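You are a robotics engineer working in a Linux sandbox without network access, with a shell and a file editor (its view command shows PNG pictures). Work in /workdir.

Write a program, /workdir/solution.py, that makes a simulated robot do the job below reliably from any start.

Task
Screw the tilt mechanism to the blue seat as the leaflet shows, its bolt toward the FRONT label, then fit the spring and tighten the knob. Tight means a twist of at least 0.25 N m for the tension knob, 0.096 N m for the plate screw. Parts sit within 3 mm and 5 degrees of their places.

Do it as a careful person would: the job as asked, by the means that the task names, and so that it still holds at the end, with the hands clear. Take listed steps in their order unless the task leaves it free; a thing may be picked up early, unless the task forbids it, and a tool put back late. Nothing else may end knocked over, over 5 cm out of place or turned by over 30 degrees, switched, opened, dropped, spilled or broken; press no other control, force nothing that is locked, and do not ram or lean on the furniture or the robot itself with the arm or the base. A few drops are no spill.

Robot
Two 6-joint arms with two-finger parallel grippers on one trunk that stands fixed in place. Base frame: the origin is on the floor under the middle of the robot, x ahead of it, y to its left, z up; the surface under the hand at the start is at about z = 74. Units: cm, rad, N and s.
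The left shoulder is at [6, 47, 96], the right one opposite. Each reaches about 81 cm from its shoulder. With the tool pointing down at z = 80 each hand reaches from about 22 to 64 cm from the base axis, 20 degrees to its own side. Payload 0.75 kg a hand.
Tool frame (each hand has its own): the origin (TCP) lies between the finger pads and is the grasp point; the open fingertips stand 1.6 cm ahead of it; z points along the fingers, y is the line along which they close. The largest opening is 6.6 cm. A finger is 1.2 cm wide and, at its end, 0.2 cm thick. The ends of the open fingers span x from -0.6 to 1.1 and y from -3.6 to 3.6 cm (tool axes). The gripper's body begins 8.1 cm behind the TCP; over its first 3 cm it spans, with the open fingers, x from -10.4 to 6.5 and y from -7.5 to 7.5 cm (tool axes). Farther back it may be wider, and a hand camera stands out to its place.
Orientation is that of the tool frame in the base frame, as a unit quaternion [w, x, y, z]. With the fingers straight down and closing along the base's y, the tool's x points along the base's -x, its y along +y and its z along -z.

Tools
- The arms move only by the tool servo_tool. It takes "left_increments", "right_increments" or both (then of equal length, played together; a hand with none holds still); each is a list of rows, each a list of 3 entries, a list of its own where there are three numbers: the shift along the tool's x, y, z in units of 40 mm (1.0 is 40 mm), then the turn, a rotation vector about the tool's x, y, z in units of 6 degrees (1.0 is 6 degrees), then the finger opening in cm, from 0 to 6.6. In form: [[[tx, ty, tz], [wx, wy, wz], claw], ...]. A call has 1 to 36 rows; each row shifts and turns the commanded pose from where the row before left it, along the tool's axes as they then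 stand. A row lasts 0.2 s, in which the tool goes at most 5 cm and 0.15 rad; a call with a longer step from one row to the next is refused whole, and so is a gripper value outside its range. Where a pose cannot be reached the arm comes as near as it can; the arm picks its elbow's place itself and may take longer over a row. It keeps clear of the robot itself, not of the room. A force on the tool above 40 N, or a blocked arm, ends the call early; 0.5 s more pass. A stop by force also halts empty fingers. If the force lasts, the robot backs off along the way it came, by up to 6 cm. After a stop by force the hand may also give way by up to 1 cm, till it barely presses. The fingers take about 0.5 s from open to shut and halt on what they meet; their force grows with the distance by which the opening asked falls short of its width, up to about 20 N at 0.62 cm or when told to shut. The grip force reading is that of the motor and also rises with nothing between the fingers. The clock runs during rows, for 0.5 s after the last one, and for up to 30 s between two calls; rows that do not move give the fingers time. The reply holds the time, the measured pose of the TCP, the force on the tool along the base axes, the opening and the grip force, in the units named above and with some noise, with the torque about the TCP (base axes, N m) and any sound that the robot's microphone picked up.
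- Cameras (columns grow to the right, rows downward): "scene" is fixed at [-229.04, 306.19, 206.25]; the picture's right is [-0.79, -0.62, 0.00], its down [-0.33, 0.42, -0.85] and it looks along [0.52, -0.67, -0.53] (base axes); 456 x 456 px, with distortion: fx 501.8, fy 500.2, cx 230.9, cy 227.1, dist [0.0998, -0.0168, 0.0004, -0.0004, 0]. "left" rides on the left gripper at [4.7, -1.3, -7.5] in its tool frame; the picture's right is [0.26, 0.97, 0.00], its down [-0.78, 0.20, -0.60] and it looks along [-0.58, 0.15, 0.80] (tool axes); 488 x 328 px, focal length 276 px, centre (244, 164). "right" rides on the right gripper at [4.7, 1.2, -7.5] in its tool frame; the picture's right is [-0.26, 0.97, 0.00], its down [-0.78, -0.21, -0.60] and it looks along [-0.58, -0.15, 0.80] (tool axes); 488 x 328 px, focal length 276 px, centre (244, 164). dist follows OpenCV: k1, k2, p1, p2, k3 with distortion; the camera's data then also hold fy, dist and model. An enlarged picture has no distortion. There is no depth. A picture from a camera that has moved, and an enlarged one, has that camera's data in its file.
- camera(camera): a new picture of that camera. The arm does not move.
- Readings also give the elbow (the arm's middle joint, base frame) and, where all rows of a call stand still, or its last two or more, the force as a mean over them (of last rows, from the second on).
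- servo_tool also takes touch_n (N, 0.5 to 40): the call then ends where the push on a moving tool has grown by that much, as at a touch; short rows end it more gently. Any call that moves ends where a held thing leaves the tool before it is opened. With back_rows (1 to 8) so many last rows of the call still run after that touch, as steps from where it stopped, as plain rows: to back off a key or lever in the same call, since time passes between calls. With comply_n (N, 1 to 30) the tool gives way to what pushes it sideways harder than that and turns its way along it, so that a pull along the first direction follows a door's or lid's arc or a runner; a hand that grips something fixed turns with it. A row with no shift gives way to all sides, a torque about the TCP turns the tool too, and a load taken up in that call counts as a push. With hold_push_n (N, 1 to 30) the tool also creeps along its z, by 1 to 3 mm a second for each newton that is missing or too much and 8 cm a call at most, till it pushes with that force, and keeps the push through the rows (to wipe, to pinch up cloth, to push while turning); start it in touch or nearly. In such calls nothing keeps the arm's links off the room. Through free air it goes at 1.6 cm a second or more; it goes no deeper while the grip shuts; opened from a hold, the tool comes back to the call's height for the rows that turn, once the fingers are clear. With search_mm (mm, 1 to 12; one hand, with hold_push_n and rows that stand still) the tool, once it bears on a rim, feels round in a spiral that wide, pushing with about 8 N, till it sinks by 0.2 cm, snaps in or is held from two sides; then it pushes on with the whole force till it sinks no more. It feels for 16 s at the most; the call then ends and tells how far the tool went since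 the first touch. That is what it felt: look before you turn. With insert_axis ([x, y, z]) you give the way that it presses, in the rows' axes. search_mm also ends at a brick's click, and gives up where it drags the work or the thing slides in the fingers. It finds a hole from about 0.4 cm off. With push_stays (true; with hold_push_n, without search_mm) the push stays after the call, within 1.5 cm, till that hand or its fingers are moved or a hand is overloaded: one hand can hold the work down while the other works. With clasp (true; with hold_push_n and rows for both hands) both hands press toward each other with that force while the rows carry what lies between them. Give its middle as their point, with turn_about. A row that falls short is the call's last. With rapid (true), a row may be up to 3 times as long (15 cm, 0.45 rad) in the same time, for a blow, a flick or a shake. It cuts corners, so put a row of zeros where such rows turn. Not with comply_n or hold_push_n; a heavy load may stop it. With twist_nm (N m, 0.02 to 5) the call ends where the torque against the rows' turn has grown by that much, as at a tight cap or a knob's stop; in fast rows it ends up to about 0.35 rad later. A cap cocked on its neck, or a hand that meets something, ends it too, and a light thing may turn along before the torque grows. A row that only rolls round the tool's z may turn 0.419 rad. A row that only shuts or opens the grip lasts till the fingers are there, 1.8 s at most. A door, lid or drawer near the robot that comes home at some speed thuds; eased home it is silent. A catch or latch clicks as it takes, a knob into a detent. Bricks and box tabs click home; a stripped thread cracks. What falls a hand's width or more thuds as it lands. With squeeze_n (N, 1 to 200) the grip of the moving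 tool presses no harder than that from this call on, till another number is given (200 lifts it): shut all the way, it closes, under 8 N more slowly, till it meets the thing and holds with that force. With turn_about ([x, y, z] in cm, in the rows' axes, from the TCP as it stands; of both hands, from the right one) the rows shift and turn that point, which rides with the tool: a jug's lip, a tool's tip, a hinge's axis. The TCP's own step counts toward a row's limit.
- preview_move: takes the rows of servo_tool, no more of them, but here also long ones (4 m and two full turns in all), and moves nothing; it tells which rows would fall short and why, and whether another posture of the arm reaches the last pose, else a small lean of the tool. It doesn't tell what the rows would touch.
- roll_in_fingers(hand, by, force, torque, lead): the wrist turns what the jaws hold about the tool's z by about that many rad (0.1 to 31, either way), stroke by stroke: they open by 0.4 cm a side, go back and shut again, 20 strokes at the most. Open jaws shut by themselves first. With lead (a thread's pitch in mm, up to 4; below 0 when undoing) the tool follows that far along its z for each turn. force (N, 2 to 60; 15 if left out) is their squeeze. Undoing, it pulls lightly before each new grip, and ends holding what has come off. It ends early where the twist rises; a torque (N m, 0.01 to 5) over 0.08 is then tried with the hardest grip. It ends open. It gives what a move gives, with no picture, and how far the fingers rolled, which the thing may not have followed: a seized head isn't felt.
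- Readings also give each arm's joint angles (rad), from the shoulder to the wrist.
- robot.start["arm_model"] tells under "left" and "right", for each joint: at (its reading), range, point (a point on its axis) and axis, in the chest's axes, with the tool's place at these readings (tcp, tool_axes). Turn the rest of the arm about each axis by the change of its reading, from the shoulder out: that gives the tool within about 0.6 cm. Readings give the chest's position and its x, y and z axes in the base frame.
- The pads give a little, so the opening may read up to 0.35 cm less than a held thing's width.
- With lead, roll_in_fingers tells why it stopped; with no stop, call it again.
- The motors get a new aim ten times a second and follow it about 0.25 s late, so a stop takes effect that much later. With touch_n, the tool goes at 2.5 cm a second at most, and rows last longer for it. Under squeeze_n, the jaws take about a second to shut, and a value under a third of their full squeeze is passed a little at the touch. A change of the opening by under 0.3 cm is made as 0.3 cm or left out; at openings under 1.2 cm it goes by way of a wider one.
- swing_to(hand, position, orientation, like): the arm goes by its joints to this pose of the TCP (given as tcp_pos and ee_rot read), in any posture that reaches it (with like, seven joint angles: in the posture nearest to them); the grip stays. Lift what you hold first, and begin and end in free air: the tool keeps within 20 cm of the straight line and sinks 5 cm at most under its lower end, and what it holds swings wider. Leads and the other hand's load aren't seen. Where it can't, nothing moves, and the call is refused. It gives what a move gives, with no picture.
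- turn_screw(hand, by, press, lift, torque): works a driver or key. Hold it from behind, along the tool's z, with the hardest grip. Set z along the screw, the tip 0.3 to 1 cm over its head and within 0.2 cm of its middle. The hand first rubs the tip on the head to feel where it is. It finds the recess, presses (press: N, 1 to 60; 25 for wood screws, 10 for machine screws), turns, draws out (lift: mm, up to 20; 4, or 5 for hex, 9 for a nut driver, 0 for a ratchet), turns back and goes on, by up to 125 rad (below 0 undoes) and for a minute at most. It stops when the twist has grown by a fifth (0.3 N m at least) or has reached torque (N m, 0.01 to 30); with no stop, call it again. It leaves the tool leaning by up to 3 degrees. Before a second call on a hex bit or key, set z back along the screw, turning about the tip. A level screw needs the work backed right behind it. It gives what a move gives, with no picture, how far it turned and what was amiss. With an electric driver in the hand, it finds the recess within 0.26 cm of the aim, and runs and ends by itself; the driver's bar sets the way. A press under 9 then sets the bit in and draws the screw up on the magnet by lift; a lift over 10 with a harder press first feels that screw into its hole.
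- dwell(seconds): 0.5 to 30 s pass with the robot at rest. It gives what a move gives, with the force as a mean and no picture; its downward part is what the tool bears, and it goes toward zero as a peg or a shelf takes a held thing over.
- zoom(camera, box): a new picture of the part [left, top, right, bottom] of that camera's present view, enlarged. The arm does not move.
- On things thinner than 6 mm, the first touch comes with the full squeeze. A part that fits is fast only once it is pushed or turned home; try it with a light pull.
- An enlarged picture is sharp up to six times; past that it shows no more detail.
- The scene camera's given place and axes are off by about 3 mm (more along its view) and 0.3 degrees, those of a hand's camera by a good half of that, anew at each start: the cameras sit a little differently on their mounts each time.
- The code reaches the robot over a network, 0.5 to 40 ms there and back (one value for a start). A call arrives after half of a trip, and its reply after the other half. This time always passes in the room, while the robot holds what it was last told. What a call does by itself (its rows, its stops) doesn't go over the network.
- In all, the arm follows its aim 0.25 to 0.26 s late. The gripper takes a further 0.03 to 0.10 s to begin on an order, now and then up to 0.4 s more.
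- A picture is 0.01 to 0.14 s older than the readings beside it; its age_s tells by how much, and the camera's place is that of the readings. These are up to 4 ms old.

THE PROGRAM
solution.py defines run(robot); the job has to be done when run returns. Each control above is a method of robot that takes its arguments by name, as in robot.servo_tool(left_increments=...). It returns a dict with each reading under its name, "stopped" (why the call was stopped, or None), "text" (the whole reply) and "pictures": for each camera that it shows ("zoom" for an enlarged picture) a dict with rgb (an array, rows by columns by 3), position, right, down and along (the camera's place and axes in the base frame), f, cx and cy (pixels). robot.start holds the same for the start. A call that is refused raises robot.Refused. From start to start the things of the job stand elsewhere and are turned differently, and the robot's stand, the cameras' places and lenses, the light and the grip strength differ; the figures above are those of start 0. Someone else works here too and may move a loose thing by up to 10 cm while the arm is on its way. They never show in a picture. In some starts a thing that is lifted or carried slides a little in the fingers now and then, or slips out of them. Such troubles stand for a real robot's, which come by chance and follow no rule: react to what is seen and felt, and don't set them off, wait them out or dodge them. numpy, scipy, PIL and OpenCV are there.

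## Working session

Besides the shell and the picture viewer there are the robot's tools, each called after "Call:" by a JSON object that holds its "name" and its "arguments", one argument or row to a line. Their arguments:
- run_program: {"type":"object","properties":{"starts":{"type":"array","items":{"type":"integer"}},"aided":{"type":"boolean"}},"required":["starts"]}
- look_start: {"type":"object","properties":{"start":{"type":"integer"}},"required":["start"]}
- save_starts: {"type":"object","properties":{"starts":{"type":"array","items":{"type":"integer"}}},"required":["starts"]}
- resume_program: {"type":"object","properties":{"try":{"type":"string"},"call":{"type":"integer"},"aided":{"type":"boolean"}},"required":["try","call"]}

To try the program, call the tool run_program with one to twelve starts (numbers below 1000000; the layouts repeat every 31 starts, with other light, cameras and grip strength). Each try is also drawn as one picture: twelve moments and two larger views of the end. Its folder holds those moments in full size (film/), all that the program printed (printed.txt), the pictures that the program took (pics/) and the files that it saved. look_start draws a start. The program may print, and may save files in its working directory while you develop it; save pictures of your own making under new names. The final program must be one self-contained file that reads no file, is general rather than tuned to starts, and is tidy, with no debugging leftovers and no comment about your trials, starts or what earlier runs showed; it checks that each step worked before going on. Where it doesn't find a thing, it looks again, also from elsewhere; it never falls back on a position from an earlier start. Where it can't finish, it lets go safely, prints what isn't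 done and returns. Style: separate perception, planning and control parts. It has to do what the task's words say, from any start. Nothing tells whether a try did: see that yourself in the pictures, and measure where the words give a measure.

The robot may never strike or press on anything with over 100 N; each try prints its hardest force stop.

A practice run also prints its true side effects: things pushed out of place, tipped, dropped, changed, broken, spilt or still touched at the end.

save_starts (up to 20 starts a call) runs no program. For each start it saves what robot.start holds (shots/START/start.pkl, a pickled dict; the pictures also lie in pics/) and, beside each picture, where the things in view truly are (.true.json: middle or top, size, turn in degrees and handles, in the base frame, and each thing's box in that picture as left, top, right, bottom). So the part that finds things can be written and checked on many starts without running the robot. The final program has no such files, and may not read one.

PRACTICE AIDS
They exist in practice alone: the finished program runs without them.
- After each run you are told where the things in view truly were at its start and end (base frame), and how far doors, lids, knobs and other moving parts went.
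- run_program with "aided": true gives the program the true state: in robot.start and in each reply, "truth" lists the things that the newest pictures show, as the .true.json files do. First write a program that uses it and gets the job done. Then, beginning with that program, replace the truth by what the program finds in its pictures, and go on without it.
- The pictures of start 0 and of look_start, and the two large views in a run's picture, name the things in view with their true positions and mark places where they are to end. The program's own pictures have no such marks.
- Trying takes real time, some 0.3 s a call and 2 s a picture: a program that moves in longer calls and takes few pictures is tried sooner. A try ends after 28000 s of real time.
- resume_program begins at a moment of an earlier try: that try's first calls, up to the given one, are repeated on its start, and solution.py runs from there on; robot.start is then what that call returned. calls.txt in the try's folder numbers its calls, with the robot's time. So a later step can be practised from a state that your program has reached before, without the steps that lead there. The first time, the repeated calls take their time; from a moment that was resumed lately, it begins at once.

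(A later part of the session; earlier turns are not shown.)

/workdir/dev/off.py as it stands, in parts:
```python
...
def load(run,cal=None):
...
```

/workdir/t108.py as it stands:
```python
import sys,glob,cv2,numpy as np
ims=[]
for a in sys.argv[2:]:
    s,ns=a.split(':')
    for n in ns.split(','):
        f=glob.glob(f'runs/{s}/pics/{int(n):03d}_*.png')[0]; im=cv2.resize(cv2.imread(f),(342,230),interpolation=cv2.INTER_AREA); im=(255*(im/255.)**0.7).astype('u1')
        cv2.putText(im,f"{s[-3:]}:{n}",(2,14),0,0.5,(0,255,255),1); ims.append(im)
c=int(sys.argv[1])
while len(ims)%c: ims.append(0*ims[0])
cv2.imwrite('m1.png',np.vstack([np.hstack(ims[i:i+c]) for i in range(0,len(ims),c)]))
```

```bash
cd /workdir && python t108.py 4 115_start280:861,885,956,1009 115_start311:890,910,980,1035 && sed -n 858,886p runs/115_start280/calls.txt | tr '\n' ';'; echo; sed -n 1007,1042p runs/115_start280/calls.txt | tr '\n' ';'; echo; sed -n 888,911p runs/115_start311/calls.txt | tr '\n' ';'; echo;  sed -n 1033,1070p runs/115_start311/calls.txt | tr '\n' ';'; echo; sed -n 1,75p src/64_driver.py
```

```text
858 921.1 s swing_to;859 921.9 s swing_to;860 922.7 s swing_to;861 923.7 s dwell;862 923.7 s camera;863 923.8 s zoom;864 924.6 s swing_to;865 927.0 s servo_tool;866 928.3 s servo_tool;867 930.0 s servo_tool;868 932.3 s swing_to;869 934.0 s swing_to;870 935.0 s dwell;871 935.1 s camera;872 936.7 s swing_to;873 937.7 s dwell;874 937.7 s camera;875 939.8 s swing_to;876 941.2 s swing_to;877 944.0 s swing_to;878 945.0 s dwell;879 945.0 s camera;880 946.7 s swing_to;881 948.3 s swing_to;882 949.3 s dwell;883 949.3 s camera;884 951.4 s swing_to;885 953.4 s swing_to;886 954.4 s dwell;
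1007 1083.8 s servo_tool;1008 1087.6 s servo_tool;1009 1088.6 s dwell;1010 1088.6 s camera;1011 1088.7 s zoom;1012 1089.9 s servo_tool;1013 1091.7 s swing_to;1014 1093.5 s swing_to;1015 1095.2 s servo_tool;1016 1096.0 s swing_to;1017 1096.7 s swing_to;1018 1098.0 s servo_tool;1019 1098.8 s swing_to;1020 1100.1 s servo_tool;1021 1102.0 s servo_tool;1022 1103.5 s swing_to;1023 1105.0 s swing_to;1024 1110.6 s servo_tool;1025 1114.8 s servo_tool;1026 1115.8 s dwell;1027 1115.8 s camera;1028 1115.9 s zoom;1029 1116.0 s zoom;1030 1116.9 s swing_to;1031 1117.6 s swing_to;1032 1118.4 s swing_to;1033 1119.2 s swing_to;1034 1120.0 s swing_to;1035 1120.8 s swing_to;1036 1121.5 s swing_to;1037 1122.5 s dwell;1038 1122.6 s camera;1039 1122.6 s zoom;1040 1123.5 s swing_to;1041 1125.8 s servo_tool;1042 1127.1 s servo_tool;
888 946.4 s dwell;889 946.4 s camera;890 946.4 s zoom;891 947.3 s swing_to;892 949.6 s servo_tool;893 950.9 s servo_tool;894 952.6 s servo_tool;895 954.5 s swing_to;896 955.7 s swing_to;897 956.7 s dwell;898 956.7 s camera;899 958.3 s swing_to;900 959.3 s dwell;901 959.3 s camera;902 961.4 s swing_to;903 962.9 s swing_to;904 964.8 s swing_to;905 966.2 s swing_to;906 967.3 s dwell;907 967.3 s camera;908 969.2 s swing_to;909 971.1 s swing_to;910 972.1 s dwell;911 972.1 s camera;
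1033 1101.7 s camera;1034 1101.8 s zoom;1035 1105.1 s servo_tool;1036 1108.5 s servo_tool;1037 1109.5 s dwell;1038 1109.5 s camera;1039 1109.6 s zoom;1040 1110.7 s servo_tool;1041 1112.5 s swing_to;1042 1114.3 s swing_to;1043 1116.0 s servo_tool;1044 1116.8 s swing_to;1045 1117.5 s swing_to;1046 1118.9 s servo_tool;1047 1119.6 s swing_to;1048 1120.9 s servo_tool;1049 1122.6 s servo_tool;1050 1124.1 s swing_to;1051 1125.6 s swing_to;1052 1130.8 s servo_tool;1053 1135.2 s servo_tool;1054 1136.2 s dwell;1055 1136.2 s camera;1056 1136.3 s zoom;1057 1136.4 s zoom;1058 1137.3 s swing_to;1059 1138.0 s swing_to;1060 1138.8 s swing_to;1061 1139.6 s swing_to;1062 1140.4 s swing_to;1063 1141.1 s swing_to;1064 1141.9 s swing_to;1065 1142.7 s swing_to;1066 1143.5 s swing_to;1067 1144.5 s dwell;1068 1144.5 s camera;1069 1144.6 s zoom;1070 1145.4 s swing_to;


class DriverStep:
    """Drives the screws home with the electric driver, and puts that back."""

    LOW, APART = 14.3, 4.2   # how high the driver is gripped, and how far apart two hands grip it
    REACH = 72.0             # how far from its shoulder a hand drives screws
    EMPTY = 2.0              # a bit that sinks so far has met no screw

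    def __init__(self, bench):
        self.bench = bench
        self.salvage = Salvage(bench)
        self.hand = None
        self.grip = self.home = None
        self.driven = [False] * 4
        self.reversed = False

    def stands(self):
        """Whether the driver is seen in either hole of the tool block; its place is noted then."""
        bench = self.bench
        block = bench.places[ToolBlock]
        ends = [block, block @ Pose(R=rot_z(math.pi))]
        tops = np.array([end(ToolBlock.HOLE + Driver.LENGTH * UP) for end in ends])
        bench.obstacles[Driver.NAME] = [Box(*ToolBlock.TOOLS, block)]
        views = [bench.right.picture()
                 for _ in bench.watch(bench.right, tops, (14, 24), (0, deg(50)), 2, 3, [Driver.NAME])]
        for end in ends if views else ():
            pose = locate(views, Driver, end(ToolBlock.HOLE), 2.0)
            dbg('driver', pose and (pose.p - end(ToolBlock.HOLE), wrap(pose.yaw - end.yaw, math.pi / 2)))
            if pose is not None:
                bench.note(ToolBlock, end)
                bench.note(Driver, Pose(pose.p, rot_z(end.yaw + wrap(pose.yaw - end.yaw, math.pi / 2))))
                bench.lost = None
                return True
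        return False

    def plan_take(self):
        """The grip, the driver's pose that it turns it to, and the posture before it."""
        hand, place, options = self.bench.right, self.bench.places[Driver], []
        for face, twist in itertools.product(range(4), (0, 7, -7, 14, -14)):
            grip, turned = Driver.grip(self.LOW, face), place @ Pose(R=rot_z(deg(twist)))
            goal = turned @ grip
            for strain, q, before in hand.planner.stands(goal, goal.R[:, 2], 6.0, [Driver.NAME]):
                lift = hand.planner.line(q, goal.shifted(8.5 * UP))
                if lift is not None:
                    options.append((max(strain, hand.planner.strain(lift[-1])) + abs(twist) / 14, grip, turned, before))
        if not options:
            raise Failure("no grip reaches the electric screwdriver")
        return min(options, key=lambda option: option[0])[1:]

    def grasp(self, hand, place, grip, before):
        """Grips the driver where it stands or is held out; tells if the fingers have it."""
        goal = place @ grip
        way = goal.R[:, 2]
        hand.grip(Hand.OPEN)
        hand.travel(before)
        hand.slide(goal.shifted(-1.2 * way))
        hand.approach(goal, way=way, within=0.08, tries=3)
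        held = abs(hand.grip(0.0) - Driver.WIDTH) < 0.2
        dbg('gap', hand.gap, hand.q, hand.pose.p - goal.p)
        if not held:
            hand.planner.shun(hand.q)
            hand.withdraw()
        return held

    def note_hold(self, hand, pose):
        self.hand, self.grip = hand, pose.inverse() @ hand.pose
        hand.hold(Driver.SPHERES, pose, Driver.WEIGHT, pivots=True)

    @property
    def pose(self):
        return self.hand.pose @ self.grip.inverse()

    def look(self):
        """Sees how the driver now sits in the hand; gives the enlarged picture of its bit."""
```

View /workdir/m1.png

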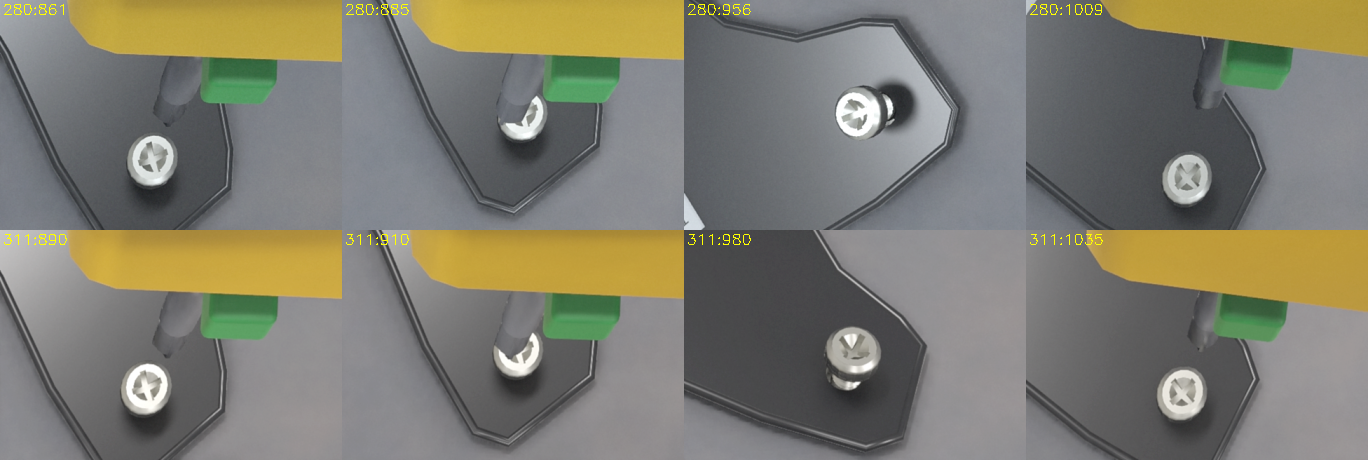

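```bash
cd /workdir && python - <<'E'
import glob,os
for s,(a,b,c,d) in {280:(861,885,1009,1041),311:(890,910,1035,1069)}.items():
    z=[int(l.split()[0]) for l in open(f'runs/115_start{s}/calls.txt') if 'zoom' in l]
    p=sorted(int(os.path.basename(f).split('_')[0]) for f in glob.glob(f'runs/115_start{s}/pics/*_zoom.json'))
    m=dict(zip(p,z)); L=open(f'runs/115_start{s}/calls.txt').read().split('\n')
    print(s,len(z),len(p))
    for u,v in((a,b),(c,d)): print('  ',u,v,' '.join(f"{l.split()[1]}:{l.split()[3][:3]}" for l in L[m[u]-1:m[v]]))
E
sed -n 75,148p src/64_driver.py; grep -n "def without_shoulder" -A25 src/10_geometry.py
```

```text
280 98 98
   861 885 864.5:zoo 865.3:swi 866.1:swi 866.9:swi 867.7:swi 868.4:swi 869.2:swi 870.0:swi 870.8:swi 871.5:swi 872.5:dwe 873.2:swi 874.2:dwe 875.0:swi 876.0:dwe 876.8:swi 877.6:swi 878.4:swi 879.1:swi 879.9:swi 880.8:swi 881.8:dwe 881.8:cam 881.9:zoo
   1009 1041 1030.0:zoo 1030.9:swi 1031.7:swi 1032.5:swi 1033.2:swi 1034.0:swi 1034.8:swi 1035.5:swi 1036.3:swi 1037.0:swi 1038.0:dwe 1038.7:swi 1039.7:dwe 1040.5:swi 1041.5:dwe 1042.2:swi 1043.2:dwe 1043.9:swi 1045.0:dwe 1045.7:swi 1046.7:dwe 1047.4:swi 1048.4:dwe 1049.2:swi 1050.0:swi 1050.7:swi 1051.4:swi 1052.2:swi 1053.0:swi 1057.2:ser 1058.2:dwe 1058.2:cam 1058.3:zoo
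311 96 96
   890 910 889.5:zoo 890.3:swi 891.1:swi 891.8:swi 892.6:swi 893.3:swi 894.3:dwe 895.0:swi 896.1:dwe 896.8:swi 897.8:dwe 898.6:swi 899.4:swi 900.2:swi 900.9:swi 901.7:swi 902.5:swi 903.5:dwe 903.5:cam 903.6:zoo
   1035 1069 1049.8:zoo 1050.7:swi 1051.5:swi 1052.2:swi 1053.0:swi 1053.8:swi 1054.5:swi 1055.3:swi 1056.0:swi 1056.8:swi 1057.8:dwe 1058.5:swi 1059.5:dwe 1060.2:swi 1061.2:dwe 1061.9:swi 1063.0:dwe 1063.7:swi 1064.7:dwe 1065.4:swi 1066.4:dwe 1067.1:swi 1068.1:dwe 1068.8:swi 1069.8:dwe 1070.6:swi 1071.4:swi 1072.1:swi 1072.8:swi 1073.6:swi 1074.4:swi 1078.8:ser 1079.8:dwe 1079.8:cam 1079.9:zoo
        """Sees how the driver now sits in the hand; gives the enlarged picture of its bit."""
        hand = self.hand
        pose = find_held_driver(hand.picture(), self.pose)
        if pose is None and abs(hand.gap - Driver.WIDTH) > 0.5:
            raise Dropped("the electric screwdriver is no longer in the hand")
        pose = pose or self.pose
        view = hand.picture(pose.p, 4.5)
        pose = find_bit(view, pose)
        dbg('look', (self.pose.inverse() @ pose).p, np.degrees(log_rot((self.pose.inverse() @ pose).R)))
        self.note_hold(hand, pose)
        return view

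    def take_standing(self):
        bench, hand = self.bench, self.bench.right
        grip, place, before = self.plan_take()
        bench.make_room(hand, before)
        if self.grasp(hand, place, grip, before):
            self.home = self.home or bench.places[ToolBlock].inverse() @ bench.places[Driver]
            del bench.obstacles[Driver.NAME]
            self.note_hold(hand, place)
            for height in np.linspace(0.5, 9.0, 8):
                hand.move(hand.posture((place @ self.grip).shifted(height * UP), swivel=True))
            dbg('lifted', self.pose.p - place.p, self.pose.R[:, 2], hand.q, hand.body.overloaded(hand.q))

    def plan_retrieval(self, place):
        """For the lying driver: a hand, its pose, the posture before that and the grip once it has shut; or None."""
        options, heights = [], (17.2,) if self.reversed else (self.LOW, 16.0, 18.5)
        for hand, face, height, roll in itertools.product(
                (self.bench.right, self.bench.left), range(4), heights, (0, 15, -15, 30, -30)):
            grip = Driver.grip(height, face)
            pose, cost = place @ Pose(R=rot_z(deg(roll))) @ grip, abs(roll) / 15 + (height - self.LOW) / 4
            options += [(cost + take.cost, hand, take.pose, take.before, grip)
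                        for take in hand.planner.reaches(Driver, place, pose, Hand.OPEN, 6.0, True)]
        return min(options, key=lambda option: option[0])[1:] if options else None

    def take_fallen(self):
        """Picks the fallen driver up; if it lies badly for that, it is only laid out anew."""
        bench = self.bench
        place = self.salvage.find(Driver, bench.lost)
        bench.lost, place = place(middle_of(Driver)), orient_driver(self.salvage.views, place)
        if place is None:
            return
        self.reversed |= bool(place.R[2, 1] > 0.7)   # it has landed on the bar's red end
        plan = self.plan_retrieval(place)
        if plan is None:
            bench.lost = self.salvage.lay_out(Driver, place, self.plan_retrieval)
            return
        hand, pose, before, grip = plan
        dbg('retrieve', hand.name, place(16.6 * UP), place.R[:, 2], place.R[:, 1], pose.R[:, 2], grip.p)
        bench.make_room(hand, before)
        if self.grasp(hand, Pose(), pose, before):
            del bench.obstacles[Driver.NAME]
            bench.lost = None
            self.note_hold(hand, hand.pose @ grip.inverse())
            hand.rise(0.5, 1.5, 3.0, 6.0)
            self.look()

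    def take(self):
        """Takes the driver from its hole, or from wherever it has fallen."""
        bench = self.bench
        for _ in range(5):
            block = bench.places[ToolBlock].p
            if (bench.lost is None or norm((bench.lost - block)[:2]) < 10) and self.stands():
                self.take_standing()
            elif bench.lost is None:
                bench.find(bench.right, ToolBlock, [block], 12)
            else:
                self.take_fallen()
            if self.hand is not None:
                return
        raise Failure("the electric screwdriver could not be gripped")

    def stand(self, hand, grip, point, yaws=None):
        """The best way to hold the driver upright on a point: (strain, its pose, the posture over it), or None."""
241:    def without_shoulder(self, q, pose, point, swivel):
242-        """A posture with the shoulder's lift as in q, in which a point of the tool lies as in a pose.
243-
244-        The tool tilts as little as needed, or, with swivel, turns about the vertical instead.
245-        """
246-        weights = np.array([1.0, 1.0, 1.0, 20.0, 20.0, 0.3]) if swivel else np.ones(6)
247-        for _ in range(12):
248-            now = self.tool(q)
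249-            miss = np.r_[pose(point) - now(point), log_rot(pose.R @ now.R.T)] * weights
250-            others = np.delete(self.jacobian(q, point), 1, axis=1) * weights[:, None]
251-            change = np.insert(np.linalg.lstsq(others, miss, rcond=None)[0], 1, 0.0)
252-            q = q + change * min(1.0, 0.1 / (np.abs(change).max() + 1e-9))
253-        return q
254-
255-    def solve(self, pose, near, margin=0.05):
256-        """The posture for a pose that lies nearest to another one, or None."""
257-        return min(self.postures(pose, margin), key=lambda q: norm(q - near), default=None)
258-
```

```bash
cd /workdir && python - <<'E'
import json,glob
for s,ns in {280:(861,885,1009),311:(890,910,1035)}.items():
    for n in ns:
        d=json.load(open(glob.glob(f'runs/115_start{s}/pics/{n}_zoom.json')[0])); print(s,n,d['position'],d['along'])
E
python t108.py 3 115_start280:1151,1154,1157 115_start311:1180,1183,1186; cmp solution.py final_1033.py && grep -c "dbg(\|open(\|pickle" solution.py; grep -n "print(" solution.py
```

```text
280 861 [51.36, 23.33, 109.22] [0.3048, -0.6077, -0.7333]
280 885 [51.14, 22.99, 109.26] [0.3183, -0.5674, -0.7594]
280 1009 [53.75, 24.07, 110.08] [0.0382, -0.6865, -0.7261]
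311 890 [51.11, 23.16, 109.26] [0.3, -0.6078, -0.7353]
311 910 [51.07, 23.14, 109.19] [0.3182, -0.5733, -0.7551]
311 1035 [53.52, 23.96, 109.96] [0.0381, -0.6881, -0.7246]
0
3246:            print("Done:", name)
3249:            print(f"Trouble ({name}): {trouble}")
3268:        print("Not done:", "; ".join(name for name, *_ in steps))
```

View /workdir/m1.png

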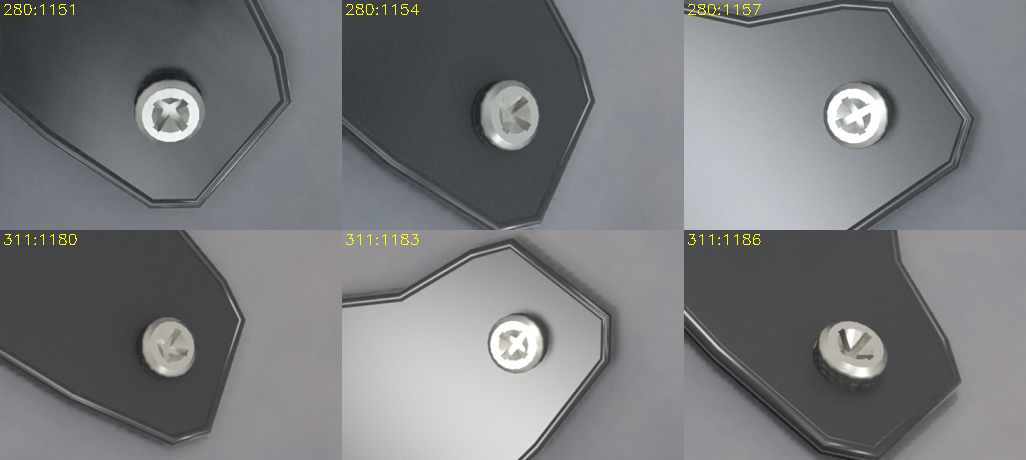

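View /workdir/runs/115_start311/film.png

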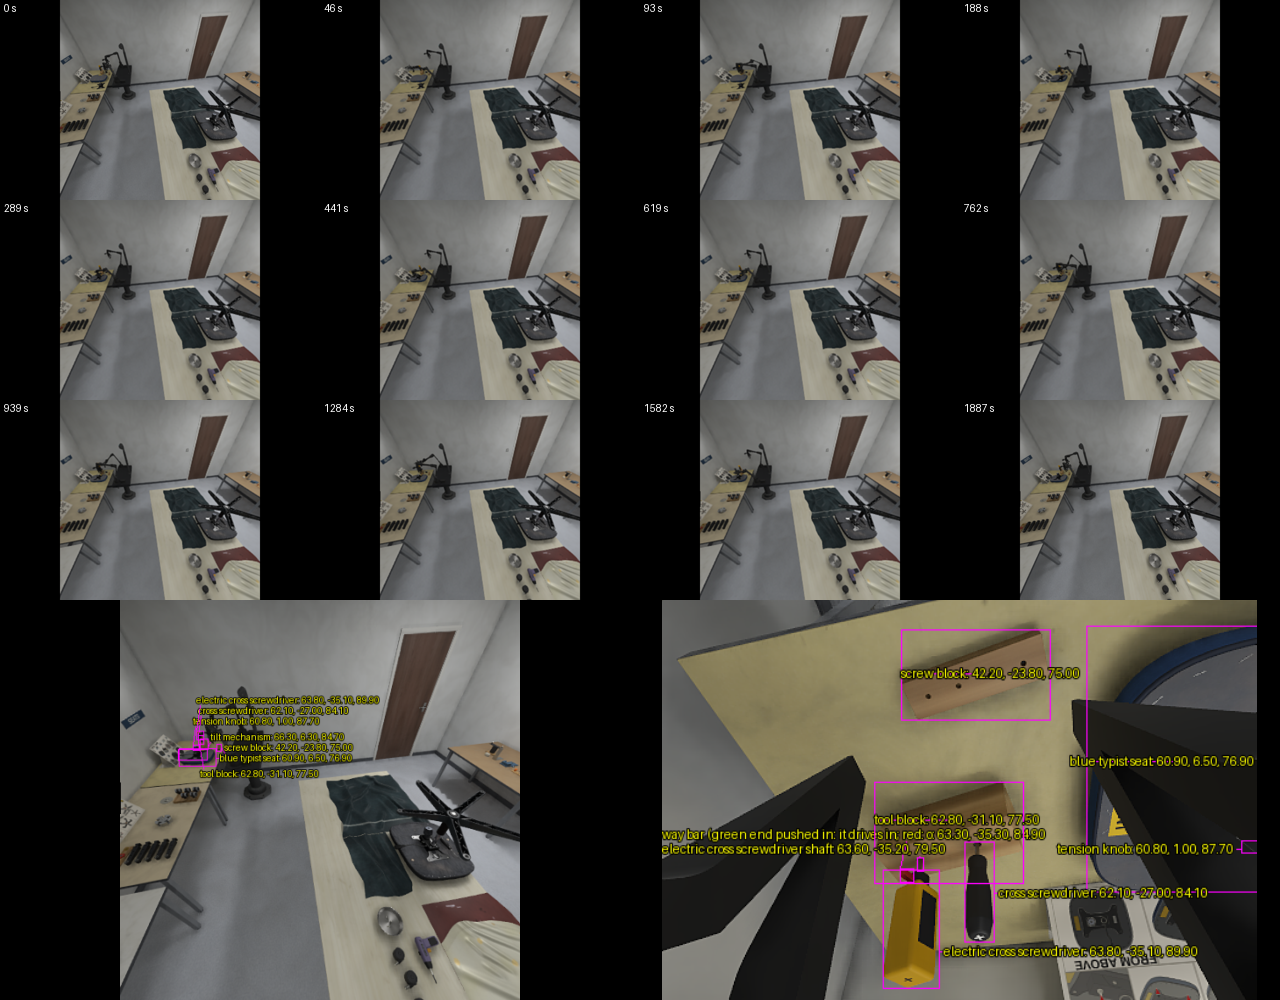

